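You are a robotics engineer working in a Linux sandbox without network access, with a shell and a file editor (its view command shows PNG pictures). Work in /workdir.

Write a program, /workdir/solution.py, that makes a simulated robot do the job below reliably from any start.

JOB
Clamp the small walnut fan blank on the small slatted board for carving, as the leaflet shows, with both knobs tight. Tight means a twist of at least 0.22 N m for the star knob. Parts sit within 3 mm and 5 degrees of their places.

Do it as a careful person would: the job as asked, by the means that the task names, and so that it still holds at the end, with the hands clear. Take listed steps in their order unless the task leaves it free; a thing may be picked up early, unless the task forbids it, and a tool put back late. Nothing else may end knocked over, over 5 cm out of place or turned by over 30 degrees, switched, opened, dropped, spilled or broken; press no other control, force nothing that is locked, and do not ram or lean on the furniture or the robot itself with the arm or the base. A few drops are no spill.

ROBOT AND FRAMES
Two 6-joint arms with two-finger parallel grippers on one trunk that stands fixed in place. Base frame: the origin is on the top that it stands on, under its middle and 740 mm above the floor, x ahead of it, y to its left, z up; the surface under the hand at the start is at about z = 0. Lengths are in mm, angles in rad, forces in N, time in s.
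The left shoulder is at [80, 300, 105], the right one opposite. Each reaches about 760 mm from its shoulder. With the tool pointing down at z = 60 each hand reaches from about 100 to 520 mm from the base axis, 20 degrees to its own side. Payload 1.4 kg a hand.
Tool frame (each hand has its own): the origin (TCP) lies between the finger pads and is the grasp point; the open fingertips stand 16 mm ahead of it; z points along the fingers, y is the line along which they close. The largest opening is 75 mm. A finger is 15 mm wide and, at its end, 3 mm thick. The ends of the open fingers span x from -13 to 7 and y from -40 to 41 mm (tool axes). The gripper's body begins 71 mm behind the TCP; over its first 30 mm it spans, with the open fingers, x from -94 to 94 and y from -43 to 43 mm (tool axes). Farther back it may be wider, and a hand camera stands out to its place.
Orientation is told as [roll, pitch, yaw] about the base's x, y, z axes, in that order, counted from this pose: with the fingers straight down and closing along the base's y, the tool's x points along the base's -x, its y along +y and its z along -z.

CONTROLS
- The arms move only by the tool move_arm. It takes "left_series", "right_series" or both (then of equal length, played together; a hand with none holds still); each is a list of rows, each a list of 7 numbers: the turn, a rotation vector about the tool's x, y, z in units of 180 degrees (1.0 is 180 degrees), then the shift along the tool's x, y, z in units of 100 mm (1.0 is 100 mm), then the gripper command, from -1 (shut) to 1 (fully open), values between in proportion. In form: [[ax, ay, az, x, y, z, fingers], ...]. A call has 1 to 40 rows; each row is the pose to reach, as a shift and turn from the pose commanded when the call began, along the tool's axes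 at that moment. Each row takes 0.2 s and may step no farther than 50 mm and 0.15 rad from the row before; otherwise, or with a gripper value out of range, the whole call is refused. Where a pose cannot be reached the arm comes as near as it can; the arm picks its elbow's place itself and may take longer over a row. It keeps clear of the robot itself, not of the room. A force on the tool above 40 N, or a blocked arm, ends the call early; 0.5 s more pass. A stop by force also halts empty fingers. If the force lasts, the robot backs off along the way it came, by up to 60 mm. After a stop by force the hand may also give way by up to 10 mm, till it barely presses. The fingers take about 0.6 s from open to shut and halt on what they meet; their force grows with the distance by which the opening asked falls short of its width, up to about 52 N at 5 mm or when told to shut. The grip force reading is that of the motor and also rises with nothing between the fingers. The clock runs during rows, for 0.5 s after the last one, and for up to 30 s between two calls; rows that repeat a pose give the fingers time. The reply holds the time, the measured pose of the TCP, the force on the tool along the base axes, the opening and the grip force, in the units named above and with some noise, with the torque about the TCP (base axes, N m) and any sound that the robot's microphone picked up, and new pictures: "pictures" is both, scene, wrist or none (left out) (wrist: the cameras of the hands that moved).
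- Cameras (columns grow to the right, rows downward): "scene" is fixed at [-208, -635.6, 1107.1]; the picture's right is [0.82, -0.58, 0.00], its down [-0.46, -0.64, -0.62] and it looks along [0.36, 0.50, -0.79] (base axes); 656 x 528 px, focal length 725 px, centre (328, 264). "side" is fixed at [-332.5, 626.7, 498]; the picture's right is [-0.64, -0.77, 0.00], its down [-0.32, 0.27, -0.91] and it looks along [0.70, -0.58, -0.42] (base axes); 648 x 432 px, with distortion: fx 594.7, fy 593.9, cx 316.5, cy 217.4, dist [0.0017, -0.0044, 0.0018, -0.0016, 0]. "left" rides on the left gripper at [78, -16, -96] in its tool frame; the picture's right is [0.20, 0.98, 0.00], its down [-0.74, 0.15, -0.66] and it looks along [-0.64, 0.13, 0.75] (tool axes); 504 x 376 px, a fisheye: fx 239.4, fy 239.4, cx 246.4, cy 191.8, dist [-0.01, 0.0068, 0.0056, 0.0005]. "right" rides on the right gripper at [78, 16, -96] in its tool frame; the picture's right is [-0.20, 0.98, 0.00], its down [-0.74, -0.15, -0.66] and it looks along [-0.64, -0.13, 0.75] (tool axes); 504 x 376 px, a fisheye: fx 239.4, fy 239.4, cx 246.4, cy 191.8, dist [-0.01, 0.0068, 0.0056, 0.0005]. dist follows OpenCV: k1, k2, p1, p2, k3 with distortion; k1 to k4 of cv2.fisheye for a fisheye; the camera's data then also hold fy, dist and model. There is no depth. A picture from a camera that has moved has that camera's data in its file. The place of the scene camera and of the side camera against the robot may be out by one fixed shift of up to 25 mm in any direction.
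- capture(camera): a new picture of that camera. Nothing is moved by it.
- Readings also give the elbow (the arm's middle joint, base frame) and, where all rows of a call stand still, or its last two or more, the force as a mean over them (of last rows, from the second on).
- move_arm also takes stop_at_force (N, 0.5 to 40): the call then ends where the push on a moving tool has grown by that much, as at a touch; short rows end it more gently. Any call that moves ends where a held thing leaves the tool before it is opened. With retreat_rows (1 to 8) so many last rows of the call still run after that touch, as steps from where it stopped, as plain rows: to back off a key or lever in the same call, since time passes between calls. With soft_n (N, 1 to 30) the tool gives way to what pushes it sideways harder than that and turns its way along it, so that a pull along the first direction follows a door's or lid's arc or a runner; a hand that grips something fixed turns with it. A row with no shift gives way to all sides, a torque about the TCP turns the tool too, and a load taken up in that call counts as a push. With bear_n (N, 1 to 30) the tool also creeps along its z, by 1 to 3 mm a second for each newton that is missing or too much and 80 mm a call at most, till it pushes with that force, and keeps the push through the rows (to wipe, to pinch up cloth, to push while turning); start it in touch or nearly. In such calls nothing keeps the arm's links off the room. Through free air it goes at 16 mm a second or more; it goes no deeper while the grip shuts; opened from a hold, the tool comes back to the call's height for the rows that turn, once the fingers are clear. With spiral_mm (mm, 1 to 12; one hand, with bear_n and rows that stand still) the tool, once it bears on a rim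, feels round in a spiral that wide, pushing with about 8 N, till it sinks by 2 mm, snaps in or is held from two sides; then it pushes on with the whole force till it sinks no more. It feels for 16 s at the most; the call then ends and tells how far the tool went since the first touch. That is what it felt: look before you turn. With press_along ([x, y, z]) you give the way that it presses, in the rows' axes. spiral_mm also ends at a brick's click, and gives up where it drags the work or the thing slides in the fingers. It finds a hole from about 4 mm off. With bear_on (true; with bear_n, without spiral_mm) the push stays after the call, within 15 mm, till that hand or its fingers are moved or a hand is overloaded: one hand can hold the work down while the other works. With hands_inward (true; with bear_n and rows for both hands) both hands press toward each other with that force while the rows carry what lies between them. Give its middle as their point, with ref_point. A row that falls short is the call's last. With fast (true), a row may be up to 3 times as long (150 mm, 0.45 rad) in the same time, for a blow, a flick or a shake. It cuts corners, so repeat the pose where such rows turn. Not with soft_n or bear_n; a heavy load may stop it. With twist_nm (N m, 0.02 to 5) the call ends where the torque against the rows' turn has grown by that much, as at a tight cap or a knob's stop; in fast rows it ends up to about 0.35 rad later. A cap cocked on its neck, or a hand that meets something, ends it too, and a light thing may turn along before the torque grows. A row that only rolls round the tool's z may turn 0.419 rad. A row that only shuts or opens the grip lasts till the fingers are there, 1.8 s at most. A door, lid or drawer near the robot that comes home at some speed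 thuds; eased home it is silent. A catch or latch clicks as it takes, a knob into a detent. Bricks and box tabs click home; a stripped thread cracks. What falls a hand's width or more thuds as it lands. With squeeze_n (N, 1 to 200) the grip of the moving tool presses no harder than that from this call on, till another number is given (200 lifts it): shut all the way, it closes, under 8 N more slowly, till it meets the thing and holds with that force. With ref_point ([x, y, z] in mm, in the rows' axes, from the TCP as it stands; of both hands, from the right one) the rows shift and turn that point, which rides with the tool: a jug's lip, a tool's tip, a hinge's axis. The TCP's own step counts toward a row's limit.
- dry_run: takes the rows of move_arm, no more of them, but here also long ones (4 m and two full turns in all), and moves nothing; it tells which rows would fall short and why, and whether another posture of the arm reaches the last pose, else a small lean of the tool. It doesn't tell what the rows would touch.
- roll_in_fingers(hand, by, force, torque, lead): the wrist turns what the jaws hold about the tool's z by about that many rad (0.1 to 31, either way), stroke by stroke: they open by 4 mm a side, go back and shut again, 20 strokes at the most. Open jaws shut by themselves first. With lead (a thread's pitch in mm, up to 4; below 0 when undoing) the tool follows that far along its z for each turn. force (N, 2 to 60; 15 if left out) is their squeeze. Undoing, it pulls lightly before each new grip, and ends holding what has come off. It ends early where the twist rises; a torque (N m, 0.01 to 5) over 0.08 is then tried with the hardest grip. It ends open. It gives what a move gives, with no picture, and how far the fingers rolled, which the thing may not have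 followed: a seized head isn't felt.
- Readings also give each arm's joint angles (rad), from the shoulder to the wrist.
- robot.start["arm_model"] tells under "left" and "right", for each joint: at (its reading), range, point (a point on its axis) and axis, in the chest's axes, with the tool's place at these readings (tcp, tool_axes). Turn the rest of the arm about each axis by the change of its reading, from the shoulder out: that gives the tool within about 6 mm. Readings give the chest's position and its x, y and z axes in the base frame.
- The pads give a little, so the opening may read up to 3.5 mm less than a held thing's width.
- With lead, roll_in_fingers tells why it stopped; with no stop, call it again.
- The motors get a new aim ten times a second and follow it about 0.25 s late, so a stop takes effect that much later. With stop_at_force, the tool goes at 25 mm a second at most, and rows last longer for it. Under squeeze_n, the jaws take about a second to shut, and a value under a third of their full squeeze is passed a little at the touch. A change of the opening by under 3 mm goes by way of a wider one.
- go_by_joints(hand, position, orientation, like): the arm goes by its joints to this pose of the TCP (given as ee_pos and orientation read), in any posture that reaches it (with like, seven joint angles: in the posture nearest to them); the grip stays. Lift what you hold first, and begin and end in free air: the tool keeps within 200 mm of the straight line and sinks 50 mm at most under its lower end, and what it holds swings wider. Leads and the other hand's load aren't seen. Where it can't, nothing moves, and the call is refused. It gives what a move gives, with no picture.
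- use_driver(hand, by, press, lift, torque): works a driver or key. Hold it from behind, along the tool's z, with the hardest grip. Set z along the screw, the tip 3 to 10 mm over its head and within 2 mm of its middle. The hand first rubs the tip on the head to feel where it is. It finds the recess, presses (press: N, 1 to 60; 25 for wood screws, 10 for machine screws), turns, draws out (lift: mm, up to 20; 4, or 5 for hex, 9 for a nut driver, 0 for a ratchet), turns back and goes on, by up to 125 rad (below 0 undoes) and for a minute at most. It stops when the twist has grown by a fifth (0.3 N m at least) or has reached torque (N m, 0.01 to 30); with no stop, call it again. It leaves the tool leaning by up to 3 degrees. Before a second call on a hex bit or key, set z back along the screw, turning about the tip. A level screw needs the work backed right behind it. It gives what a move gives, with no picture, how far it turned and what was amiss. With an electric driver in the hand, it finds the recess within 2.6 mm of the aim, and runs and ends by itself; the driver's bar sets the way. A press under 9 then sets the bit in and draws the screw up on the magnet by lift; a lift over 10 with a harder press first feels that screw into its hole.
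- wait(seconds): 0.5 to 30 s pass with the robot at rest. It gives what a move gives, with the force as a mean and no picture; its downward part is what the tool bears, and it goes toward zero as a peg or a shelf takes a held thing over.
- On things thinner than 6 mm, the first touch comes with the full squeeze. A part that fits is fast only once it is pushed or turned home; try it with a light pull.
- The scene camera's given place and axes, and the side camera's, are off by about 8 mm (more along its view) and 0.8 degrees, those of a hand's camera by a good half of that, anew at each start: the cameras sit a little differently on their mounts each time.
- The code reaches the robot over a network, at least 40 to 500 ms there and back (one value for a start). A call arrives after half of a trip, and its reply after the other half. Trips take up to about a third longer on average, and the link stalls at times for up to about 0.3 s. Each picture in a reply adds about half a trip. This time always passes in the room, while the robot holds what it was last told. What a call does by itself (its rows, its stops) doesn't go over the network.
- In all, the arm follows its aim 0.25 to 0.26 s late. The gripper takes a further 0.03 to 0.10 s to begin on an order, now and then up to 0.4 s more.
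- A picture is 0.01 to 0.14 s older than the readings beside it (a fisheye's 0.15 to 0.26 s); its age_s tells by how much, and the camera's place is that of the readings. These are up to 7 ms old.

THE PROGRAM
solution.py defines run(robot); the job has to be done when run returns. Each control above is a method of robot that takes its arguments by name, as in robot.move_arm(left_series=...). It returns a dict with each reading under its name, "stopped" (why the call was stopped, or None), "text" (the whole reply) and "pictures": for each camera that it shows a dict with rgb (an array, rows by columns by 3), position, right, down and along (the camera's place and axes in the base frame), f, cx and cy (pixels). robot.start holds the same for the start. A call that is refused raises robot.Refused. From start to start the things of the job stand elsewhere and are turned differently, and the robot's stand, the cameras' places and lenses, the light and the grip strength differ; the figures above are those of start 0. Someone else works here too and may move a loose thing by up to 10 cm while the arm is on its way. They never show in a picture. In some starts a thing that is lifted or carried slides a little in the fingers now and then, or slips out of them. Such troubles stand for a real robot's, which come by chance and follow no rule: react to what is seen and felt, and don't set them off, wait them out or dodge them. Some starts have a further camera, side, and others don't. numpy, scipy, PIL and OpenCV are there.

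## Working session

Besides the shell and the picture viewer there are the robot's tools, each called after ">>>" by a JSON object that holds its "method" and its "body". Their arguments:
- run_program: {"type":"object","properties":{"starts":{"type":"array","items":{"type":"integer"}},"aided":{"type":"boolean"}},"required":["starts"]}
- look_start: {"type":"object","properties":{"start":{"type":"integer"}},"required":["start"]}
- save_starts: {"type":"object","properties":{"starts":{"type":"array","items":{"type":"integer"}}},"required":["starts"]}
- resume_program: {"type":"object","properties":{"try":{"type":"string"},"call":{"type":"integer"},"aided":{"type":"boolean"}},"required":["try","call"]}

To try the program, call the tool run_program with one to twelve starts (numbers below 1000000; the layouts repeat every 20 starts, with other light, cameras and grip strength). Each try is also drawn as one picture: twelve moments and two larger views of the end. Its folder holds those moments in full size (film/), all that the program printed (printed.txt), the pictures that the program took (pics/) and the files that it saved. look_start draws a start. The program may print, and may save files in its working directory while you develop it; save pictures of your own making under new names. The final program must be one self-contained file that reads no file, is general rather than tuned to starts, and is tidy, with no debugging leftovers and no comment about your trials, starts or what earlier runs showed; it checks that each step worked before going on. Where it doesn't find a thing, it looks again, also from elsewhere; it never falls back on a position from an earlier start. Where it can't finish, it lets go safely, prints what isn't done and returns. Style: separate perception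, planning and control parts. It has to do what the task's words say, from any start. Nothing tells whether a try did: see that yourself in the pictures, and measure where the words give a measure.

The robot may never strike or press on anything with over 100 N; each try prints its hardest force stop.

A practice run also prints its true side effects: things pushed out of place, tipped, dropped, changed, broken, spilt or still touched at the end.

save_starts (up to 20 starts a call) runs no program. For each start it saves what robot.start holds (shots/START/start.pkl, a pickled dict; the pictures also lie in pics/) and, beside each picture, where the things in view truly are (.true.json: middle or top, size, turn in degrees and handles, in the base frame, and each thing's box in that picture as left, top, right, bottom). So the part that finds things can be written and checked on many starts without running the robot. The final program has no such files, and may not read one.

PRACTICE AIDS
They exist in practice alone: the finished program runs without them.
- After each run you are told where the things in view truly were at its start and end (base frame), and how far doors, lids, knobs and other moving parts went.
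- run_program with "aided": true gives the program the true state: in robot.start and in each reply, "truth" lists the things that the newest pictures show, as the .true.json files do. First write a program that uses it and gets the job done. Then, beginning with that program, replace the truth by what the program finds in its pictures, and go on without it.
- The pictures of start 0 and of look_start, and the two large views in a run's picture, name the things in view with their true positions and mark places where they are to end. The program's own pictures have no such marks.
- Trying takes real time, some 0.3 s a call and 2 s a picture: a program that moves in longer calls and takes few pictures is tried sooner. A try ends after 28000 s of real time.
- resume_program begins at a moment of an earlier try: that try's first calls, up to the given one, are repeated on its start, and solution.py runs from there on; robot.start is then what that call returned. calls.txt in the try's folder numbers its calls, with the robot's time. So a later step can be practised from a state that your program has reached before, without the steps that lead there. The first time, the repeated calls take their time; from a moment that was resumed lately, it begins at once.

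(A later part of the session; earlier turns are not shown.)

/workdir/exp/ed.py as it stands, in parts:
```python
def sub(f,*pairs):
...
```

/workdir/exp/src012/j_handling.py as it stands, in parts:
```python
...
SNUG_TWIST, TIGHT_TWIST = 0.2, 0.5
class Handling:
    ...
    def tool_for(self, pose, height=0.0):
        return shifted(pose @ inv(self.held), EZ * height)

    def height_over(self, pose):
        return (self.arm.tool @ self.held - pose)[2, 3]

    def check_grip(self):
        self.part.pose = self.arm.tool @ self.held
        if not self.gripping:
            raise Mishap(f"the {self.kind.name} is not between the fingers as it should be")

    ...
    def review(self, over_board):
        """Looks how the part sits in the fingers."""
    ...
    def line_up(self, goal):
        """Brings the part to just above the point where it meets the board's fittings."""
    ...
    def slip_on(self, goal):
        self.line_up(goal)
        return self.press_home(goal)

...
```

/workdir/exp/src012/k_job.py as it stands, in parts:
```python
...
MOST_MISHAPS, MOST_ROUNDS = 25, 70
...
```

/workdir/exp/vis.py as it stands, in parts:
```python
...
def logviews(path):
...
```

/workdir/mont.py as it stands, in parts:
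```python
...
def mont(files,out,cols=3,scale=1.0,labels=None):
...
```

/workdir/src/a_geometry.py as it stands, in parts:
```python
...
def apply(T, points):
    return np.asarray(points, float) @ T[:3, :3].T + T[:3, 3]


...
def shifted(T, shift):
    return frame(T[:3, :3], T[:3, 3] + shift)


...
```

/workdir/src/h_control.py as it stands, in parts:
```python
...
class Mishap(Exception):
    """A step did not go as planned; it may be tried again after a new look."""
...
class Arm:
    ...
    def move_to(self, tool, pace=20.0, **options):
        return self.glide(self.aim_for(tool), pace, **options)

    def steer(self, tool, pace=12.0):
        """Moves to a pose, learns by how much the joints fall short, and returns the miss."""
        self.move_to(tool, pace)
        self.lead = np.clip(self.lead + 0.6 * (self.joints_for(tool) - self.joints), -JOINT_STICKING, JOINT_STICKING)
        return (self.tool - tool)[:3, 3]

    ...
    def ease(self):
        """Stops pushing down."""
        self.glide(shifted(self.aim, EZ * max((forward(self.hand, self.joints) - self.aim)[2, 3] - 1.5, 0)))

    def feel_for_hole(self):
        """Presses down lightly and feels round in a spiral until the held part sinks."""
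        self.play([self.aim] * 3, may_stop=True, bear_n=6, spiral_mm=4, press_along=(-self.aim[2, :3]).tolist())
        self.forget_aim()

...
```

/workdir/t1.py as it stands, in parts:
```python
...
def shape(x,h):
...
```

```bash
cd /workdir && cat src/i_survey.py src/j_handling.py
```

```text
from h_control import *

# =============================================================================
# The job: looking round
# =============================================================================

# Joint angles of the left arm; the right arm mirrors them.
SURVEY = np.array([[0.5, 0.2, 1.25, 1.5, 0, 0], [-0.1, 0.24, 1.26, 1.5, 0, 0], [-0.7, 0.27, 1.28, 1.5, 0, 0],
                   [-1.0, 0.1, 1.52, 1.5, 0, 0], [-0.7, -0.3, 1.92, 1.5, 0, 0], [0.1, -0.3, 1.92, 1.5, 0, 0],
                   [0.9, -0.3, 1.92, 1.5, 0, 0]])
OUTSKIRTS = [np.array([x, y * side, 20]) for x, y in ((120, 120), (150, 520), (480, 480), (500, 150)) for side in (1, -1)]


@dataclass(eq=False)
class Part:
    """pose is None while its whereabouts are unknown; place numbers its place once it is fitted."""
    kind: Kind
    pose: np.ndarray = None
    place: int = None
    tight: bool = False
    failed_picks: tuple = ()

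    @property
    def centre(self):
        return apply(self.pose, self.kind.shape.centre)


class Workshop:
    """The robot's arms, and what they have found out about the bench."""

    def __init__(self, robot):
        self.calibration = Calibration({hand: read_joints(robot.start, hand) for hand in HANDS})
        self.arms = {hand: Arm(robot, self.calibration.arms[hand]) for hand in HANDS}
        self.bench_colours = dict.fromkeys(HANDS)
        self.fixtures = [(ROBOT_STANDS, np.eye(4))]
        self.cloth = 0.0
        self.parts = [Part(kind) for kind in (FAN, DOG, CLAMP, KNOB) for _ in kind.places]
        self.surveyed = False

    @property
    def board(self):
        return self.calibration.board

    def things(self, without=None):
        return [(part.kind.shape, part.pose) for part in self.parts if part.pose is not None and part is not without]

    def terrain(self, without=None):
        return Terrain(self.fixtures + [(BOARD, self.board)] + self.things(without), self.cloth)

    def travel(self, arm, goal, terrain, opening=None, load=np.zeros((0, 3))):
        points = np.vstack([gripper_points(arm.hand, round(opening or arm.opening)), load])
        route = plan_route(arm.model, inverse(arm.hand, arm.aim), goal, terrain, points)
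        if route is None:
            raise Mishap(f"no free way for the {arm.hand} arm")
        arm.follow(route, opening)

    def park(self, arm):
        if np.abs(arm.joints - mirrored(PARK, arm.hand)).max() > 0.1:
            self.travel(arm, mirrored(PARK, arm.hand), self.terrain())

    def use(self, hand):
        """One arm, with the other out of its way."""
        idle = self.arms[OTHER_HAND[hand]]
        self.park(idle)
        idle.aim_known = False
        return self.arms[hand]

    def look(self, arm):
        view = self.calibration.place(arm.photograph(self.bench_colours[arm.hand]))
        view.pose = arm.trim @ view.pose
        return view

    def anchor(self, arm, view):
        """Corrects a view, and the arm in its present posture, by the board; tells whether that was seen."""
        sighting = (sight_board(view, self.board, (1.5, 0.004), self.things(), (5, 3, 2, 2))
                    or sight_board(view, self.board, (6, 0.03), self.things(), (14, 10, 7, 5, 3, 2, 2)))
        if sighting is None:
            return False
        seen = view.pose @ sighting.board
        if np.abs(apply(seen, BOARD.vertices) - apply(self.board, BOARD.vertices))[:, :2].max() > 5:
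            self.calibration.board = flat_pose(*seen[:2, 3], yaw_of(seen))
            self.follow_board()
        pose = self.board @ inv(sighting.board)
        arm.trim, view.pose = pose @ inv(view.pose) @ arm.trim, pose
        return True

    def follow_board(self):
        for part in self.parts:
            if part.place is not None:
                part.pose = self.board @ part.kind.places[part.place]

    def look_round(self, point, count, distances=(220, 260, 320)):
        """Yields the arm and its view from each of several sides of a point."""
        terrain = self.terrain()
        terrain.heights = terrain.heights.clip(DOG_LENGTH)
        for hand in sorted(HANDS, key=lambda hand: abs(np.linalg.norm((point - ARM_BASE[hand])[:2]) - 280)):
            if viewpoints := plan_viewpoints(self.arms[hand].model, terrain, point, distances, count):
                arm = self.use(hand)
                for joints in sorted(viewpoints, key=lambda q: q[5]):
                    self.travel(arm, joints, terrain, FULL_OPENING)
                    yield arm, self.look(arm)
                return

    def board_views(self, point, distances=(200, 240, 300)):
        """Views of a point over the board, each corrected by the board."""
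        views = [view for arm, view in self.look_round(point, 3, distances) if self.anchor(arm, view)]
        if not views:
            self.surveyed = False
            raise Mishap("the slatted board is not where it was")
        return views

    def sweep(self, arm):
        views = []
        for joints in mirrored(SURVEY, arm.hand):
            arm.follow(np.linspace(inverse(arm.hand, arm.aim), joints, 12), FULL_OPENING)
            views.append(self.look(arm))
        arm.follow(np.linspace(inverse(arm.hand, arm.aim), mirrored(PARK, arm.hand), 12))
        return views

    def calibrate(self):
        views = []
        for arm in self.arms.values():
            arm.follow(np.linspace(arm.joints - [0, 0.12, 0, 0.05, 0, 0], mirrored(PARK, arm.hand), 12), FULL_OPENING)
        for hand, arm in self.arms.items():
            own = self.sweep(arm)
            self.bench_colours[hand] = bench_colour([view.picture for view in own])
            for view in own:
                view.bench = self.bench_colours[hand]
            self.calibration.measure_mount(own)
            views += own
        if not find_board(self.calibration, [self.calibration.place(view) for view in views]):
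            raise Mishap("the slatted board is not in sight")
        leaflet = find_leaflet([self.calibration.place(view) for view in views], [(BOARD, self.board)])
        over_board = np.linalg.norm(Terrain.GRID - self.board[:2, 3], axis=-1) < 220
        terrain = Terrain(self.fixtures + leaflet, np.where(over_board, 80, 150))
        for hand, arm in self.arms.items():
            known = [s.view.joints for s in self.calibration.sightings if s.view.hand == hand]
            viewpoints = plan_viewpoints(arm.model, terrain, apply(self.board, EZ * BOARD_TOP), (240, 290, 340, 400), 5, known)
            for joints in sorted(viewpoints, key=lambda q: q[5]):
                self.travel(arm, joints, terrain)
                views.append(self.look(arm))
                if sighting := sight_board(views[-1], align_board(views[-1], self.board), (10, 0.04)):
                    self.calibration.sightings.append(sighting)
                    self.calibration.solve((30, 10))
            self.travel(arm, mirrored(PARK, hand), terrain)
        self.calibration.solve()
        return [self.calibration.place(view) for view in views]

    def survey(self):
        self.fixtures = self.fixtures[:1]
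        views = self.calibrate()
        self.follow_board()
        self.fixtures += find_leaflet(views, [(BOARD, self.board)])
        self.cloth = find_cloth(views, self.fixtures)
        self.fixtures += find_trays(views)
        for kind in (FAN, CLAMP, KNOB, DOG):
            if missing := [part for part in self.parts if part.kind is kind and part.pose is None]:
                for part, pose in zip(missing, find_parts(kind, views, self.terrain(), self.things(), len(missing))):
                    part.pose = pose
        self.surveyed = True

    def find_near(self, kind, point, within, doubted):
        views = [view for _, view in self.look_round(np.r_[point[:2], 20], 4)]
        poses = find_parts(kind, views, self.terrain(), self.things() + doubted, 1, point, within) if views else []
        return poses[0] if poses else None

    def find_anywhere(self, kind, doubted):
        for arm in self.arms.values():
            self.park(arm)
        views = [view for arm in self.arms.values() for view in self.sweep(arm)]
        points = [point for point in likely_points(kind, views, self.terrain()) if vacant(point, self.things() + doubted)]
        for point in points[:4] + OUTSKIRTS:
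            if (pose := self.find_near(kind, point, 180, doubted)) is not None:
                return pose
        return None

    def search(self, part):
        """Finds a part anew: first round where it was last, then all over the bench.

        What has eluded the fingers time after time may be no part at all, and is passed over for once.
        """
        kind, last, part.pose = part.kind, part.pose, None
        doubted = [(kind.shape, last)] if last is not None and len(part.failed_picks) == 3 else []
        if last is not None:
            part.pose = self.find_near(kind, apply(last, kind.shape.centre), 200, doubted)
        if part.pose is None:
            part.pose = self.find_anywhere(kind, doubted)
        if part.pose is None and doubted:
            part.pose = last
        if part.pose is None:
            raise Mishap(f"a {kind.name} is nowhere to be seen")
        if last is None or np.linalg.norm(part.centre - apply(last, kind.shape.centre)) > 6:
            part.failed_picks = ()
from i_survey import *

# =============================================================================
# The job: handling one part
# =============================================================================

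SNUG_TWIST, TIGHT_TWIST = 0.2, 0.5


class Handling:
    """One arm at work on one part. held is the part's pose in the tool's frame while it is gripped."""

    def __init__(self, shop, hand, part, grasp):
        self.shop, self.arm, self.part, self.kind, self.grasp = shop, shop.use(hand), part, part.kind, grasp
        self.held = self.origin = None

    @property
    def gripping(self):
        return self.held is not None and -5 < self.arm.opening - self.grasp.width < 3

    def tool_for(self, pose, height=0.0):
        return shifted(pose @ inv(self.held), EZ * height)

    def height_over(self, pose):
        return (self.arm.tool @ self.held - pose)[2, 3]

    def check_grip(self):
        self.part.pose = self.arm.tool @ self.held
        if not self.gripping:
            raise Mishap(f"the {self.kind.name} is not between the fingers as it should be")

    def sight(self, pose, views, spread):
        """The part's pose as the hand sees it from close by."""
        fit = refine_part(self.kind, pose, views, self.shop.things(self.part), spread)
        if fit.quality < (0.36 if self.kind is DOG else 0.48) and not self.part.failed_picks:
            raise Mishap(f"the {self.kind.name} is not where it was")
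        self.part.pose = fit.pose
        return fit.pose

    def grip(self, pose, opening):
        shop, arm = self.shop, self.arm
        shop.travel(arm, arm.model.joints(shifted(pose @ self.grasp.tool, EZ * HOVER)), shop.terrain(), opening)
        above = shop.look(arm)
        if self.part.place is not None:
            shop.anchor(arm, above)
        pose = self.sight(pose, [above], (4, 4, 0.7, 0.01, 0.01, 0.1))
        for height in (22, 7, 0):
            if arm.steer(shifted(pose @ self.grasp.tool, EZ * height))[2] > 4.5:
                raise Mishap(f"the fingers met something beside the {self.kind.name}")
        beside = shop.look(arm)
        pose = self.sight(pose, [above, beside], (2, 2, 1, 0.02, 0.02, 0.05))
        # The closing pads centre the part and square it up; the rest of its offset stays.
        offset = pose_step(inv(beside.tool) @ pose @ self.grasp.tool) * [1, 0, 1, 0, 1, 0]
        self.held = step_pose(offset) @ inv(self.grasp.tool)
        arm.set_opening(0)
        self.check_grip()

    def pick(self, pose, opening):
        try:
            self.grip(pose, opening)
            self.origin = self.part.pose
            self.arm.move_to(self.tool_for(self.origin, HOVER), 10)
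            self.check_grip()
        except Mishap:
            self.part.failed_picks += (pose @ self.grasp.tool,)
            raise
        self.part.failed_picks = ()

    def carry(self, pose):
        goal = self.arm.model.joints(self.tool_for(pose, HOVER))
        self.shop.travel(self.arm, goal, self.shop.terrain(self.part), load=apply(self.held, self.kind.shape.edges[::3, :3]))

    def review(self, over_board):
        """Looks how the part sits in the fingers."""
        view = self.shop.look(self.arm)
        self.check_grip()
        if over_board:
            self.shop.anchor(self.arm, view)
        fit = find_in_hand(self.kind, view, self.held)
        if fit.quality > 0.3:
            self.held = inv(view.tool) @ fit.pose

    def release(self):
        """Opens the fingers and draws the hand straight up."""
        arm = self.arm
        self.part.pose, self.held = arm.tool @ self.held, None
        arm.set_opening(opening_for(self.grasp.width, RELEASE_GAP))
        arm.rise(HOVER)

    def set_down(self, pose):
        self.carry(pose)
        self.review(False)
        for height in (14, 6, -1):
            self.arm.steer(self.tool_for(pose, height), 6)
        self.check_grip()
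        self.release()

    def line_up(self, goal):
        """Brings the part to just above the point where it meets the board's fittings."""
        arm, entry = self.arm, self.kind.entry
        arm.steer(self.tool_for(goal, entry + 14))
        self.review(True)
        for _ in range(3):
            arm.steer(self.tool_for(goal, entry + 8))
            if np.linalg.norm(arm.steer(self.tool_for(goal, entry + 2.5))[:2]) < 0.9:
                break
            arm.move_to(self.tool_for(goal, entry + 14))

    def press_home(self, goal):
        """Lowers the part with a light push, feels round if it rests on a rim, and tells whether it is down."""
        arm = self.arm
        arm.move_to(self.tool_for(goal, self.height_over(goal) - 10), 3)
        if self.height_over(goal) > (FENCE_TOP - BOARD_TOP if self.kind is FAN else self.kind.entry) - 3:
            arm.feel_for_hole()
        if self.height_over(goal) < (FENCE_TOP - BOARD_TOP if self.kind is FAN else self.kind.entry) - 3:
            arm.move_to(self.tool_for(goal, -6), 4)
        self.check_grip()
        return self.height_over(goal) < 4

    def slip_in_fan(self, goal):
        """Takes the blank down past the dogs' tops on the fence's side, and then up to the dogs."""
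        toward_dogs = goal[:3, 1]
        self.line_up(shifted(goal, -3 * toward_dogs))
        for height, shift in ((16, -3), (15.5, 1.5)):
            self.arm.move_to(self.tool_for(shifted(goal, shift * toward_dogs), height), 3)
        return self.press_home(shifted(goal, 0.5 * toward_dogs))

    def slip_on(self, goal):
        self.line_up(goal)
        return self.press_home(goal)

    def turn_about(self, axis, tool, start, end):
        """Swings a tool pose, given in the frame `axis`, about that frame's z."""
        turns = np.linspace(start, end, int(abs(end - start) / 0.135) + 2)[1:]
        self.arm.play([self.arm.aim_for(axis @ flat_pose(0, 0, turn) @ tool) for turn in turns])

    def start_thread(self, goal, span):
        """Turns the knob on to the stud's end, and tells by a light pull whether the thread has taken."""
        self.line_up(goal)
        pressed = shifted(goal, EZ * (self.kind.entry - 5))
        self.arm.move_to(self.tool_for(pressed), 3)
        self.turn_about(pressed, inv(self.held), 0, -span)
        turned = goal @ flat_pose(0, 0, -span)
        height = self.height_over(goal)
        self.arm.move_to(self.tool_for(turned, height + 6), 3)
        self.check_grip()
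        if self.height_over(goal) < height + 2.5:
            self.arm.move_to(self.tool_for(turned, height), 3)
            return True
        return False

    def fit(self, goal):
        """Takes the part to its place on the board and lets it go there."""
        attempt = self.slip_in_fan if self.kind is FAN else self.slip_on
        if self.kind is KNOB:
            last, first = widest_stroke(self.arm.model, self.shop.terrain(self.part), goal, self.grasp.tool)
            goal, attempt = goal @ flat_pose(0, 0, first), partial(self.start_thread, span=first - last)
        place = inv(self.shop.board) @ goal
        for _ in range(4):
            self.carry(self.shop.board @ place)
            self.review(True)
            if attempt(self.shop.board @ place):
                self.arm.ease()
                return self.release()
            self.arm.rise(HOVER - self.height_over(goal))
        raise Mishap(f"the {self.kind.name} does not go into its place")

    def wind(self, seat, start, end):
        """Turns the gripped knob in short steps until it is tight, or else to the stroke's end; returns its turn."""
        turn, twist = start, 0.0
        while turn > end + 0.01 and not self.part.tight:
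            step = min(np.radians(8 if twist > SNUG_TWIST else 30), turn - end)
            self.turn_about(shifted(seat, -1.5 * EZ), self.grasp.tool, turn, turn - step)
            turn, twist = turn - step, self.arm.twist
            if twist > TIGHT_TWIST:
                self.arm.rest()
                self.part.tight = self.arm.twist > TIGHT_TWIST - 0.05
        return turn

    def tighten(self, seat, stroke):
        """Screws a started knob down, stroke by stroke, until it takes the twist."""
        arm, first = self.arm, stroke.last + stroke.span
        heading = yaw_of(inv(seat) @ self.part.pose)
        start = first - (first - heading) % LOBE
        self.grip(self.part.pose @ flat_pose(0, 0, start - heading), STROKE_OPENING)
        arm.lead, to_go = np.zeros(6), 2 * np.pi * (FREE_THREAD / THREAD_PITCH + 1.5)
        while True:
            to_go -= start - self.wind(seat, start, stroke.last)
            if self.part.tight or to_go < 0:
                break
            arm.set_opening(STROKE_OPENING)
            self.turn_about(seat, self.grasp.tool, stroke.last, start := first)
            arm.set_opening(0)
            self.check_grip()
        self.release()
        self.part.pose[:3, 3] = (self.shop.board @ KNOB.places[self.part.place])[:3, 3]
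        if not self.part.tight:
            raise Mishap("the star knob turns without getting tight")

    def back_out(self):
        """Ends the work after a mishap, with the hand empty and clear of things."""
        if self.gripping and self.origin is not None:
            origin, self.origin = self.origin, None
            try:
                self.arm.rise(min(HOVER, STUD_TOP + 10 - self.lowest_point()))
                self.set_down(origin)
            except Mishap:
                self.lower_until_touch()
        if self.held is not None:
            self.release()
        tool, points = self.arm.tool[None], gripper_points(self.arm.hand, round(self.arm.opening))
        self.arm.rise(min(HOVER, 12 - self.shop.terrain().headroom(tool, points, (12,))[0, 0]))

    def lowest_point(self):
        return apply(self.arm.tool @ self.held, self.kind.shape.vertices)[:, 2].min()

    def lower_until_touch(self):
        if self.gripping:
            pose = self.arm.tool @ self.held
            gap = self.shop.terrain(self.part).headroom(pose[None], self.kind.shape.edges[:, :3], (0,))[0, 0]
            self.arm.glide(shifted(self.arm.aim, -EZ * max(gap, 0)), 6, may_stop=True)
```

```bash
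cd /workdir && cat src/k_job.py exp/harness.py exp/ws.py exp/ed.py exp/e4.py t19.py lg.sh
```

```text
from j_handling import *

# =============================================================================
# The job: its steps in the leaflet's order
# =============================================================================

STEPS = (DOG, FAN, CLAMP, KNOB)
MOST_MISHAPS, MOST_ROUNDS = 25, 70


class Job:
    def __init__(self, robot):
        self.shop = Workshop(robot)
        self.handling = self.unsure = None

    def open_places(self, kind):
        return [k for k in range(len(kind.places))
                if not any(part.kind is kind and part.place == k for part in self.shop.parts)]

    def sits_well(self, part, views):
        """Measures a fitted part, and tells whether it is in its place."""
        kind, place = part.kind, self.shop.board @ part.kind.places[part.place]
        spread = (2, 2, 0.7, 0.01, 0.01, 0.1) if len(views) == 1 else (3, 3, 3, 0.05, 0.05, 0.1)
        fit = refine_part(kind, part.pose, views, self.shop.things(part), spread)
        if fit.quality < 0.4 or not in_place(kind, fit.pose, place, FREE_THREAD if kind is KNOB and not part.tight else 0):
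            return False
        part.pose = fit.pose
        return True

    def confirm(self, part, arm):
        """Checks the part that the hand has just let go of on the board."""
        view = self.shop.look(arm)
        self.shop.anchor(arm, view)
        if not self.sits_well(part, [view]) and not self.sits_well(part, self.shop.board_views(part.centre)):
            part.place, part.tight = None, False
            raise Mishap(f"the {part.kind.name} does not sit in its place")

    def locate(self, part):
        """Finds a part whose pose is in doubt; it may turn out to be in a place of its kind."""
        shop, kind = self.shop, part.kind
        if part.place is not None and self.sits_well(part, shop.board_views(part.centre)):
            return
        part.place, part.tight = None, False
        shop.search(part)
        for k in self.open_places(kind):
            if in_place(kind, part.pose, shop.board @ kind.places[k], FREE_THREAD if kind is KNOB else 0):
                part.place = k

    def move_part(self, kind):
        """Fits one part of a kind, or else sets one down where it can be taken up for fitting."""
        shop, places = self.shop, self.open_places(kind)
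        loose = [part for part in shop.parts if part.kind is kind and part.place is None]
        if all(part.pose is None for part in loose):
            return self.locate(loose[0])
        goals = [shop.board @ kind.places[k] for k in places]
        part, transfer = plan_transfer({
            part: TransferPlanner(shop.calibration.arms, shop.terrain(part), kind, part.pose, goals, part.failed_picks)
            for part in loose if part.pose is not None})
        self.unsure = part
        if np.isinf(transfer.cost):
            raise Mishap(f"no way to get hold of the {kind.name}")
        self.handling = Handling(shop, transfer.hand, part, transfer.grasp)
        self.handling.pick(transfer.start, transfer.opening)
        if transfer.goal is None:
            self.handling.set_down(transfer.end)
            return
        self.handling.fit(transfer.end)
        part.place = places[transfer.goal]
        self.confirm(part, self.handling.arm)
        self.unsure = None

    def tighten(self, knob):
        shop = self.shop
        seat = shifted(shop.board @ KNOB.places[knob.place], EZ * FREE_THREAD / 2)
        stroke = plan_stroke(shop.calibration.arms, shop.terrain(knob), seat)
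        self.unsure = knob
        if stroke.span == 0:
            raise Mishap("no room to turn the star knob")
        self.handling = Handling(shop, stroke.hand, knob, stroke.grasp)
        self.handling.tighten(seat, stroke)
        self.confirm(knob, self.handling.arm)
        self.unsure = None

    def inspect(self):
        """Looks over all that has been fitted."""
        shop = self.shop
        views = shop.board_views(apply(shop.board, EZ * BOARD_TOP), (240, 280, 340))
        for part in shop.parts:
            if part.place is not None and not self.sits_well(part, views):
                self.locate(part)

    def undone(self):
        parts = self.shop.parts
        return ([f"{part.kind.name} not fitted" for part in parts if part.place is None]
                + ["star knob not tight" for part in parts if part.kind is KNOB and not part.tight])

    def free_hand(self):
        handling, self.handling = self.handling, None
        if handling:
            handling.back_out()

    def advance(self):
        """Does the next thing that needs doing, and tells whether the job is finished."""
        shop = self.shop
        self.free_hand()
        started = [part for part in shop.parts if part.kind is KNOB and part.place is not None and not part.tight]
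        kind = next((kind for kind in STEPS if self.open_places(kind)), None)
        if not shop.surveyed:
            shop.survey()
        elif self.unsure:
            part, self.unsure = self.unsure, None
            self.locate(part)
        elif started and kind in (KNOB, None):
            self.tighten(started[0])
        elif kind:
            self.move_part(kind)
            if kind is CLAMP and not self.open_places(CLAMP):
                self.inspect()
        else:
            self.inspect()
            return not self.undone()
        return False

    def work(self):
        mishaps = 0
        for _ in range(MOST_ROUNDS):
            try:
                if mishaps == MOST_MISHAPS or self.advance():
                    break
            except Mishap as mishap:
                mishaps += 1
                print(f"Setback: {mishap}")

    def withdraw(self):
        for action in (self.free_hand, *(partial(self.shop.park, arm) for arm in self.shop.arms.values())):
            try:
                action()
            except Mishap as mishap:
                print(f"Setback while withdrawing: {mishap}")


def run(robot):
    job = Job(robot)
    job.work()
    job.withdraw()
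    undone = job.undone()
    print(f"Not done: {'; '.join(undone)}." if undone else "The blank is clamped and both knobs are tight.")
"runs src/k_job with logging to dbg.txt, overlays and log.pkl"
import sys,os,time;os.environ['OMP_NUM_THREADS']=os.environ['OPENBLAS_NUM_THREADS']='1'
sys.path[:0]=['/workdir/src','/workdir/exp']
from fake import *
import k_job,j_handling,i_survey,e_finding,traceback
from k_job import *
from dev import Rec,Replay
cv2.setNumThreads(1)
class S:r=None;n=0;job=None;mute=False;out='.'
def now():
    return next(o['t'] for _,_,o in S.r.log[::-1] if 't' in o)
def say(*a):
    with open(S.out+'/dbg.txt','a') as f:print('%d t%.0f'%(len(S.r.log)-1,now()),*a,file=f)
def r1(x):return str(np.round(np.array(x,float),1).tolist()).replace(', ',' ')
def deg(T):return r1(pose_step(T)*[1,1,1,57.3,57.3,57.3])
def st(arm):
    r=arm.reply;h=arm.hand;return 'F%s w%.1f'%(r1(r[h+'_force']),arm.opening)
def extra(r):return [l for l in r['text'].split('\n') if not l.startswith(('t:','stops so far','left_','right_','chest','left j','right j'))]
def vs(k,pose):
    c=apply(pose,k.shape.centre);tr=next((o['truth'] for _,_,o in S.r.log[::-1] if o.get('truth')),[]);t=[t for t in tr if KINDS.get(t['name']) is k]
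    s='%s T%d y%d'%(r1(c),np.degrees(np.arccos(np.clip(pose[2,2],-1,1))),np.degrees(yaw_of(pose)))
    if t:t=min(t,key=lambda t:np.linalg.norm(t['centre']-c));s+=' err%s T%d y%d'%(r1(c-t['centre']),t['tilt'],t['yaw'])
    return s
def pic(v,k,pose,tag):
    if not S.mute:cv2.imwrite(f'{S.out}/o{len(S.r.log)-1:03d}_{tag}.jpg',overlay(v,[(k.shape,pose),(BOARD,S.job.shop.board)],2)[...,::-1])
def after(obj,name,fn):
    f=getattr(obj,name)
    def g(*a,**k):
        o=f(*a,**k);fn(o,*a,**k);return o
    setattr(obj,name,g)
def before(obj,name,fn):
    f=getattr(obj,name)
    def g(*a,**k):
        fn(*a,**k);return f(*a,**k)
    setattr(obj,name,g)
def fitlog(tag):
    def g(f,k,pose,views,*a):say(' ',tag,k.name,len(views),'q%.2f/%d'%(f.quality,f.support),'moved',r1(apply(f.pose,k.shape.centre)-apply(pose,k.shape.centre)),vs(k,f.pose));pic(views[-1],k,f.pose,tag)
    return g
after(j_handling,'refine_part',fitlog('sight'));after(k_job,'refine_part',fitlog('check'))
after(k_job,'in_place',lambda o,k,p,pl,*a:say('   inplace',o,r1(apply(inv(pl)@p,k.shape.centre)-k.shape.centre),r1(np.degrees(rotvec(inv(pl)@p)))))
after(j_handling,'find_in_hand',lambda f,k,v,h:(say('  inhand q%.2f/%d'%(f.quality,f.support),deg(inv(v.tool)@f.pose@inv(h)),vs(k,f.pose)),pic(v,k,f.pose,'hand')))
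after(k_job,'plan_transfer',lambda o,p:say('PLAN',o[0].kind.name,o[1].hand,'goal',o[1].goal,'cost%.1f'%o[1].cost,'g',r1(o[1].grasp.tool[:3,3]),r1(o[1].grasp.tool[:3,2]),'w',o[1].grasp.width,o[1].opening,'from',vs(o[0].kind,o[1].start).split(' err')[0],'to',vs(o[0].kind,o[1].end).split(' err')[0]))
after(k_job,'plan_stroke',lambda o,*a:say('STROKE',o.hand,round(np.degrees(o.span)),r1(o.grasp.tool[:3,3]),r1(o.grasp.tool[:3,2])))
after(e_finding,'identify',lambda f,k,p,*a:f and say('   ident',k.name,'q%.2f/%d'%(f.quality,f.support),vs(k,f.pose).split(' err')[0]))
after(Workshop,'anchor',lambda o,s,arm,v:say('   anchor',o,r1((arm.tool-inv(arm.trim)@arm.tool)[:3,3])))
after(Workshop,'survey',lambda o,s:say('SURVEY',r1(s.board[:2,3]),r1(np.degrees(yaw_of(s.board))),len(s.fixtures),[p.pose is not None and r1(p.centre) for p in s.parts]))
before(Workshop,'follow_board',lambda s:s.surveyed and say('BOARD MOVED',r1(s.board[:2,3]),r1(np.degrees(yaw_of(s.board)))))
after(Workshop,'search',lambda o,s,p:say('FOUND',p.kind.name,vs(p.kind,p.pose)))
before(Workshop,'find_anywhere',lambda *a:say('ANYWHERE'))
after(Arm,'steer',lambda o,a,*x:say('    steer',r1(o)))
after(Arm,'feel_for_hole',lambda o,a:say('  SPIRAL',st(a),extra(a.reply)))
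after(Arm,'call',lambda o,a,c,**k:extra(a.reply) and 'spiral_mm' not in k and say('  NOTE',extra(a.reply)))
after(Handling,'grip',lambda o,h,*a:say('  gripped',st(h.arm)))
after(Handling,'height_over',lambda o,h,p:say('    at',r1((h.arm.tool@h.held-p)[:3,3]),st(h.arm)))
after(Handling,'press_home',lambda o,h,p:say('  home',o))
after(Handling,'start_thread',lambda o,h,p,span:say('  thread',o,round(np.degrees(span))))
TW=[]
after(Handling,'turn_about',lambda o,h,*a:TW.append(round(h.arm.twist*100)))
after(Handling,'wind',lambda o,h,s,a,b:(say('   wind',round(np.degrees(a-o)),h.part.tight,*TW),TW.clear()))
before(Mishap,'__init__',lambda s,*a:say('MISHAP',*a))
after(Job,'__init__',lambda o,s,r:setattr(S,'job',s))
def run(robot,replay=None):
    S.r=Rec(Replay(*replay,robot) if replay else robot)
    try:k_job.run(S.r);say('END',S.job.undone(),'cpu%.0f'%time.process_time())
    except SystemExit as e:print(e)
    except Exception:say('CRASH',traceback.format_exc());raise
    finally:
        if robot:S.r.save()
"load(run) -> workshop rebuilt from a run's log (calibration cached), all views, survey views, true parts at the start"
from fake import *
import types,re
cv2.setNumThreads(1)
def load(run,fresh=False):
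    path='/workdir/runs/'+run;st,V=logviews(path);s=int(run.split('start')[1]);f=f'/workdir/v/ws_{run}.pkl'
    w=Workshop(types.SimpleNamespace(start=st));C=w.calibration
    sw=[v for h in HANDS for v in [v for v in V if v.hand==h][:len(SURVEY) if int(run[:3])>13 else 7]]
    if run.startswith('004'):S=sw+[v for h in HANDS for v in [v for v in V if v.hand==h][7:22:3]]
    elif os.path.exists(path+'/dbg.txt') and (m:=re.search(r'(\d+) t\d+ SURVEY',open(path+'/dbg.txt').read())):S=[v for v in V if v.i<=int(m[1])]
    else:S=V[:24]
    if fresh or not os.path.exists(f):
        for h in HANDS:C.measure_mount([v for v in sw if v.hand==h])
        find_board(C,[C.place(v) for v in sw])
        for v in S:
            if v not in sw and (g:=sight_board(C.place(v),align_board(v,C.board),(10,.04))):C.sightings.append(g);C.solve((30,10))
        C.solve();[C.place(v) for v in S]
        fx=find_leaflet(S,[(BOARD,C.board)])+find_trays(S)
        pickle.dump(([a.values for a in C.arms.values()],C.board,[([LEAFLET,*TRAYS].index(a),b) for a,b in fx]),open(f,'wb'))
    vals,C.board,fx=pickle.load(open(f,'rb'));w.fixtures+=[([LEAFLET,*TRAYS][a],b) for a,b in fx]
    for a,x in zip(C.arms.values(),vals):a.values=x
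    for v in V:C.place(v)
    return w,V,S,[(KINDS[t['name']],t) for t in truthlist(s%20) if t['name'] in KINDS]
def hmap(t,marks=()):
    im=cv2.applyColorMap((255*np.sqrt(t.heights.clip(0,200)/200)).astype(np.uint8),cv2.COLORMAP_TURBO)[...,::-1].copy()
    for p in marks:cv2.circle(im,tuple(int(c) for c in t._cells(np.array(p))[::-1]),3,(255,255,255),-1)
    return np.ascontiguousarray(im[::-1,::-1])
RUNS=['004_start0','004_start5','004_start8','004_start12','004_start13','004_start18','007_start17','007_start9','012_start0','012_start5','012_start9','012_start18']
def sub(f,*pairs):
    p='/workdir/'+(f if '/' in f else 'src/'+f);s=open(p).read()
    for a,b in zip(pairs[::2],pairs[1::2]):
        if isinstance(a,tuple):
            i=s.index(a[0]);j=s.index(a[1],i+1) if a[1] else len(s);s=s[:i]+b+s[j:]
        else:
            assert s.count(a)==1,(s.count(a),a);s=s.replace(a,b)
    open(p,'w').write(s)
"survey only"
import harness
from harness import *
Job.work=lambda s:s.shop.survey()
i_survey.find_parts=lambda *a:[]
run=harness.run
"ranks of true parts among likely points, and identify results"
import sys;sys.path.insert(0,'exp')
from ws import *
for r in sys.argv[1:]:
    w,V,S,tr=load(r);w.cloth=find_cloth(S,w.fixtures[:2]);out=[];t0=time.time();rec=[]
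    for kind in (FAN,CLAMP,KNOB,DOG):
        T=[t for k,t in tr if k is kind];g=w.terrain()
        if kind is DOG:
            pts=[p for p in likely_points(kind,S,g) if vacant(p,w.things())]
            for n,p in enumerate(pts[:14]):
                f=identify(kind,p,S,g,w.things())
                if f:
                    e=min(np.linalg.norm(apply(f.pose,kind.shape.centre)-t['centre']) for t in T);rec.append((p,f,e))
            out.append('ranks'+str([next((n for n,p in enumerate(pts) if np.linalg.norm((p-t['centre'])[:2])<18),None) for t in T]))
            out.append('true'+str([round(f.quality*100) for _,f,e in rec if e<6])+' false'+str(sorted([round(f.quality*100) for _,f,e in rec if e>25])[-3:]))
            pickle.dump((rec,[(k.name,p.pose) for p in w.parts for k in [p.kind]]),open(f'v/dog_{r}.pkl','wb'));break
        P=find_parts(kind,S,g,w.things(),len(T))
        for part,p in zip([p for p in w.parts if p.kind is kind],P):part.pose=p
        out.append(kind.name.split()[-1][:2]+str([round(min([np.linalg.norm(apply(p,kind.shape.centre)-t['centre']) for p in P]+[99])) for t in T]))
    print(r,*out,'%.0fs'%(time.time()-t0),flush=True)
#!/bin/bash
# lg.sh run from to [width]
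grep -v "NOTE \['stops so far[^']*'\]" runs/$1/dbg.txt | awk -v a=$2 -v b=$3 '$1>=a && $1<=b' | cut -c1-${4:-220}
```

```bash
cd /workdir && export OMP_NUM_THREADS=1 OPENBLAS_NUM_THREADS=1 && cat exp/fake.py exp/vis.py exp/dev.py t20.py mont.py; ls runs | tail -30; (nohup python3 t19.py 014_start20 014_start21 014_start22 014_start23 014_start24 > v/t19a.txt 2>&1 &) ; (nohup python3 t19.py 014_start26 014_start27 014_start28 014_start39 > v/t19b.txt 2>&1 &)
```

```text
import sys;sys.path[:0]=['/workdir/src','/workdir/exp']
from prep import *
from i_survey import *
import json
KINDS={'pine bench dog':DOG,'hold-down clamp':CLAMP,'star knob':KNOB,'small walnut fan blank':FAN}
def truthlist(s):
    import glob;out={}
    for f in glob.glob(f'/workdir/shots/{s}/pics/*.true.json'):
        d=json.load(open(f));d=d if isinstance(d,list) else d['things']
        for t in d:out[t['name'],tuple(t['centre'])]=t
    return list(out.values())
def truthworld(tr):
    fix=[(ROBOT_STANDS,np.eye(4))];parts=[]
    for t in tr:
        n=t['name']
        if 'yaw' not in t:continue
        P=flat_pose(*t['centre'][:2],np.radians(t['yaw']))
        if 'slatted' in n:B=P;fix.append((BOARD,P))
        if n=='blank board':fix.append((TRAYS[0],P))
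        if n=='clamp board':fix.append((TRAYS[1],P))
        if 'leaflet' in n:fix.append((LEAFLET,P@flat_pose(0,-94,0)))
        if n in KINDS:
            k=KINDS[n];c=truthposes(t,k.shape);parts.append([k,c[2] if k is not DOG and 50<t['tilt']<100 else c[0]])
    return B,fix,parts
import sys,pickle;sys.path[:0]=['/workdir/src','/workdir']
from c_vision import *
from mont import mont
np.set_printoptions(precision=2,suppress=True,linewidth=170)
def overlay(view,items,z=3,half=None,centre=None,gamma=.75):
    im=cv2.resize((255*(view.picture['rgb']/255)**gamma).astype(np.uint8),None,fx=z,fy=z,interpolation=cv2.INTER_CUBIC)
    for shape,pose in items:
        t=trace(view,shape,pose)
        for p,o in zip(t.pixels,t.outline):
            if abs(p).max()<2000:cv2.circle(im,tuple((((p+.5)*z-.5)*16).astype(int)),10 if z>=2 else 4,(255,0,0) if o else (0,255,0),-1,cv2.LINE_8,4)
    if half:
        c=view.project(apply(items[0][1],items[0][0].centre)) if centre is None else np.array(centre)
        c=np.clip(c,half,[504-half,376-half]);x,y=(c*z).astype(int);h=int(half*z);im=im[y-h:y+h,x-h:x+h]
    return np.ascontiguousarray(im)
def logviews(path):
    L=pickle.load(open(path+'/log.pkl','rb'));out=[];last={};lag={h:0 for h in HANDS}
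    for i,(n,k,o) in enumerate(L):
        if 'left_ee_pos' in o:
            m=o
            for h in HANDS:
                s=-SIDE[h]*o[h+'_joint angles'][0]
                if h in last: lag[h]=np.clip(lag[h]+(s-last[h])/.002,-1,1)
                last[h]=s
        if n=='capture' and k['camera'] in HANDS:
            h=k['camera'];v=View(h,o['pictures'][h],inverse(h,tool_pose(m[h+'_ee_pos'],m[h+'_orientation'])),lag[h],m[h+'_gripper_width'],None);v.truth=o.get('truth');v.i=i;v.m=m;out.append(v)
    for h in HANDS:
        P=[v.picture for v in out if v.hand==h][:7]
        if P:b=bench_colour(P)
        for v in out:
            if v.hand==h:v.bench=b
    return L[0][2],out
import sys,pickle,time
sys.path.insert(0,'/workdir/src')
from a_geometry import *
np.set_printoptions(precision=2,suppress=True,linewidth=160)
class Rec:
    def __init__(s,robot):
        s.r=robot;s.log=[('start',{},robot.start)];s.start=robot.start;s.Refused=robot.Refused
    def __getattr__(s,n):
        f=getattr(s.r,n)
        def g(**k):
            try: o=f(**k)
            except s.Refused as e:
                s.log.append((n,k,{'refused':str(e)}));raise
            s.log.append((n,k,o));return o
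        return g
    def save(s): pickle.dump(s.log,open('log.pkl','wb'))
def row(T0,T,g):
    D=inv(T0)@T
    return [*map(float,rotvec(D)/np.pi),*map(float,D[:3,3]/100),float(g)]
def qof(h,j):
    s=-SIDE[h]; return np.array([s*j[0],j[1],j[3],j[4],s*(j[5]-np.pi/2),s*j[6]])
def ok(q,m=.03): return q is not None and np.all(q>JOINT_LOW+m) and np.all(q<JOINT_HIGH-m) and q[2]>.5
class A:
    def __init__(s,r,h):
        s.r=r;s.h=h;s.g=1
        p=np.array(r.start[h+'_ee_pos'])+[0,0,25];o=[0,-.15,0]
        if abs(p[1])>500:p[2]-=10;o=[0,0,0]
        s.o=r.go_by_joints(hand=h,position=list(p),orientation=o);s.T=tool_pose(p,o)
    def meas(s): return tool_pose(s.o[s.h+'_ee_pos'],s.o[s.h+'_orientation'])
    def play(s,Ts,**k):
        for i in range(0,len(Ts),40):
            c=Ts[i:i+40];s.o=s.r.move_arm(**{s.h+'_series':[row(s.T,T,s.g) for T in c]},**k);s.T=c[-1]
            if s.o['stopped']: print('STOP',s.o['stopped']);s.T=s.meas();break
        return s.o
    def goq(s,q,hold=2):
        q0=inverse(s.h,s.T);n=int(np.ceil(max(np.abs(q-q0).sum()/.13,np.abs(q-q0)[:3].sum()*450/45)))+1
        return s.play([forward(s.h,q0+(q-q0)*i/n) for i in range(1,n+1)]+[forward(s.h,q)]*hold)
    def line(s,T,step=30,hold=1,**k):
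        w=rotvec(T@inv(s.T));d=(T-s.T)[:3,3];n=int(max(np.linalg.norm(d)/step,np.linalg.norm(w)/.12))+1
        return s.play([frame(rot(w*i/n)@s.T[:3,:3],s.T[:3,3]+d*i/n) for i in range(1,n+1)]+[T]*hold,**k)
    def cap(s): return s.r.capture(camera=s.h)
    def park(s): s.goq(np.array([.3*SIDE[s.h],-.3,1.5,1.4,0,0]),0)
MOUNT={'left':frame(rot([-.599,-.488,1.305]),[78.4,-16,-96]),'right':frame(rot([-.514,-.632,1.688]),[78.4,16,-96])}
class Replay:
    "answers the first n calls from a log, then hands over to the robot"
    def __init__(s,path,n,robot=None):
        s.L=pickle.load(open(path+'/log.pkl','rb'));s.n=n;s.i=0;s.r=robot;s.start=s.L[0][2];s.Refused=robot.Refused if robot else type('Refused',(Exception,),{})
    def __getattr__(s,name):
        def g(**k):
            s.i+=1
            if s.i>s.n:
                if s.r is None: raise SystemExit('end of replay')
                return getattr(s.r,name)(**k)
            n,_,o=s.L[s.i]
            if n!=name: raise SystemExit(f'replay diverged at {s.i}: {name} vs logged {n}')
            if 'refused' in o: raise s.Refused(o['refused'])
            return o
        return g
import sys;sys.path.insert(0,'exp')
from ws import *
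ims=[];lab=[]
for spec in sys.argv[1:]:
    r,kn,n=spec.split(',');kind=dict(c=CLAMP,d=DOG,k=KNOB)[kn]
    w,V,S,tr=load(r);w.cloth=find_cloth(S,w.fixtures[:2]);t=[t for k,t in tr if k is kind][int(n)];g=w.terrain()
    pts=likely_points(kind,S,g);p=min(pts,key=lambda p:np.linalg.norm((p-t['centre'])[:2]))
    if np.linalg.norm((p-t['centre'])[:2])>40:p=np.array(t['centre'])+[3,3,0]
    f=identify(kind,p,S,g,[]);print(r,t['centre'],t['yaw'],t['tilt'],'pt',p-t['centre'],'fit',apply(f.pose,kind.shape.centre)-t['centre'],'q%.2f'%f.quality,round(np.degrees(yaw_of(f.pose))),round(np.degrees(np.arccos(f.pose[2,2]))),supported(kind,f.pose,g))
    B=best_views(S,p,4)
    for v in B:ims.append(overlay(v,[(kind.shape,f.pose)],3,42));lab.append('%s %d d%d'%(r,v.i,np.linalg.norm(v.eye-p)))
    v=B[0];c=np.clip(v.project(p),42,[462,334]).astype(int);m=np.dstack([v.material(kind.material),np.linalg.norm(v.grain,axis=2),np.linalg.norm(v.grain,axis=2)])[c[1]-42:c[1]+42,c[0]-42:c[0]+42]
    ims.append(cv2.resize((m.clip(0,1)*255).astype(np.uint8),None,fx=3,fy=3));lab.append('')
mont(ims,'v/m.png',5,1,lab)
import sys
from PIL import Image, ImageDraw
def mont(files,out,cols=3,scale=1.0,labels=None):
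    ims=[Image.open(f).convert('RGB') if isinstance(f,str) else Image.fromarray(f) for f in files]
    w=int(max(i.width for i in ims)*scale);h=int(max(i.height for i in ims)*scale)
    rows=(len(ims)+cols-1)//cols
    M=Image.new('RGB',(w*cols,h*rows))
    for k,i in enumerate(ims):
        if scale!=1: i=i.resize((int(i.width*scale),int(i.height*scale)),Image.LANCZOS)
        l=labels[k] if labels else (files[k][-22:] if isinstance(files[k],str) else str(k))
        ImageDraw.Draw(i).text((3,3),str(l),fill=(0,255,0))
        M.paste(i,((k%cols)*w,(k//cols)*h))
    M.save(out)
if __name__=='__main__':
    mont(sys.argv[4:],sys.argv[1],int(sys.argv[2]),float(sys.argv[3]))
004_start18
004_start5
004_start8
005_start0
005_start14
006_start0
006_start14
007_start17
007_start9
008_start17
009_start17
010_start17
011_start17
011_start9
012_start0
012_start18
012_start5
012_start9
013_start0
013_start5
014_start20
014_start21
014_start22
014_start23
014_start24
014_start26
014_start27
014_start28
014_start31
014_start39
```

```bash
cd /workdir && PYTHONPATH=exp python3 - <<'E'
from ed import sub
sub('j_handling.py',
'''        for height in (22, 7, 0):
            if arm.steer(shifted(pose @ self.grasp.tool, EZ * height))[2] > 4.5:
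                raise Mishap(f"the fingers met something beside the {self.kind.name}")
''','''        for height in (22, 7, 0, 0, 0):
            too_high = arm.steer(shifted(pose @ self.grasp.tool, EZ * height))[2]
            if height == 0 and too_high < 2.5:
                break
        if too_high > 5:
            raise Mishap(f"the fingers met something beside the {self.kind.name}")
''',
('    def press_home','    def turn_about'),'''    def slip_on(self, goal):
        """Lowers the part with a light push, feels round if it rests on a rim, and tells whether it is down."""
        arm, entry = self.arm, self.kind.entry
        self.line_up(goal)
        arm.move_to(self.tool_for(goal, entry - 13), 3)
        if self.height_over(goal) > entry - 3:
            arm.feel_for_hole()
        if self.height_over(goal) < entry - 3:
            arm.move_to(self.tool_for(goal, -8), 4)
        self.check_grip()
        return self.height_over(goal) < 4

    def slip_in_fan(self, goal):
        """Takes the blank past the dogs' tops on the fence's side, then down along the dogs, and centres it."""
        arm, toward_dogs = self.arm, goal[:3, 1]
        self.line_up(shifted(goal, -2 * toward_dogs))
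        for height, shift in ((15, -2), (14, 4), (4, 3), (-7, 1)):
            arm.move_to(self.tool_for(shifted(goal, shift * toward_dogs), height), 3)
        self.check_grip()
        if self.height_over(goal) > 4:
            return False
        for _ in range(3):
            arm.ease()
            self.review(True)
            if abs(apply(inv(goal) @ arm.tool @ self.held, FAN.shape.centre)[0]) < 1.2:
                break
            for height in (7, 1.5, 7, -3):
                arm.steer(self.tool_for(goal, height), 4)
        return self.height_over(goal) < 4

''',
'np.radians(8 if twist > SNUG_TWIST else 30)','np.radians(8 if twist > SNUG_TWIST else 24)')
sub('k_job.py','MOST_MISHAPS, MOST_ROUNDS = 25, 70','MOST_MISHAPS, MOST_ROUNDS = 12, 60')
E
cat v/t19a.txt v/t19b.txt; cat runs/014_start31/dbg.txt | cut -c1-200 | tail -12
```

```text
014_start20 bl[2] cl[99, 1] kn[2, 0] ranks[0, 2, 1] true[67, 64, 71] false[44, 44, 49] 11s
014_start21 bl[2] cl[2, 1] kn[1, 2] ranks[0, 2, 1] true[67, 69, 51, 54] false[45, 46, 47] 11s
014_start22 bl[3] cl[1, 1] kn[1, 99] ranks[3, 0, 1] true[64, 62, 54] false[44, 45, 45] 13s
014_start23 bl[0] cl[1, 3] kn[3, 2] ranks[0, 3, 1] true[72, 72, 62] false[47, 47, 51] 13s
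014_start24 bl[2] cl[99, 2] kn[2, 6] ranks[1, 2, 0] true[69, 64, 54] false[47, 47, 48] 13s
014_start26 bl[1] cl[2, 1] kn[1, 0] ranks[1, 0, 2] true[76, 68, 68] false[45, 45, 54] 10s
014_start27 bl[1] cl[1, 1] kn[1, 1] ranks[1, 0, 4] true[69, 60, 69] false[47, 48, 49] 13s
014_start28 bl[1] cl[1, 1] kn[1, 1] ranks[0, 1, 2] true[78, 57, 68] false[47, 48, 49] 12s
014_start39 bl[1] cl[3, 3] kn[3, 5] ranks[1, 0, 3] true[66, 65, 52, 61] false[45, 47, 48] 15s
    ~~~~~~~~^^
  File "/workdir/exp/e4.py", line 4, in <lambda>
    Job.work=lambda s:s.shop.survey()
                      ~~~~~~~~~~~~~^^
  File "/workdir/exp/harness.py", line 29, in g
    o=f(*a,**k);fn(o,*a,**k);return o
  File "/workdir/src/i_survey.py", line 151, in survey
    views = self.calibrate()
  File "/workdir/src/i_survey.py", line 132, in calibrate
    raise Mishap("the slatted board is not in sight")
h_control.Mishap: the slatted board is not in sight
```

```bash
cd /workdir && export OMP_NUM_THREADS=1 OPENBLAS_NUM_THREADS=1 && cat > t22.py <<'E'
import sys;sys.path.insert(0,'exp')
from ws import *
st,V=logviews('runs/'+sys.argv[1])
ims=[]
for v in V[:14]:
    ims.append(v.picture['rgb'])
print([v.bench for v in V[::7]])
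mont(ims,'v/m.png',4,.7)
E
python3 t22.py 014_start31
```

```text
[array([ 0.17, -0.33,  5.02], dtype=float32), array([ 0.16, -0.32,  4.99], dtype=float32)]
```

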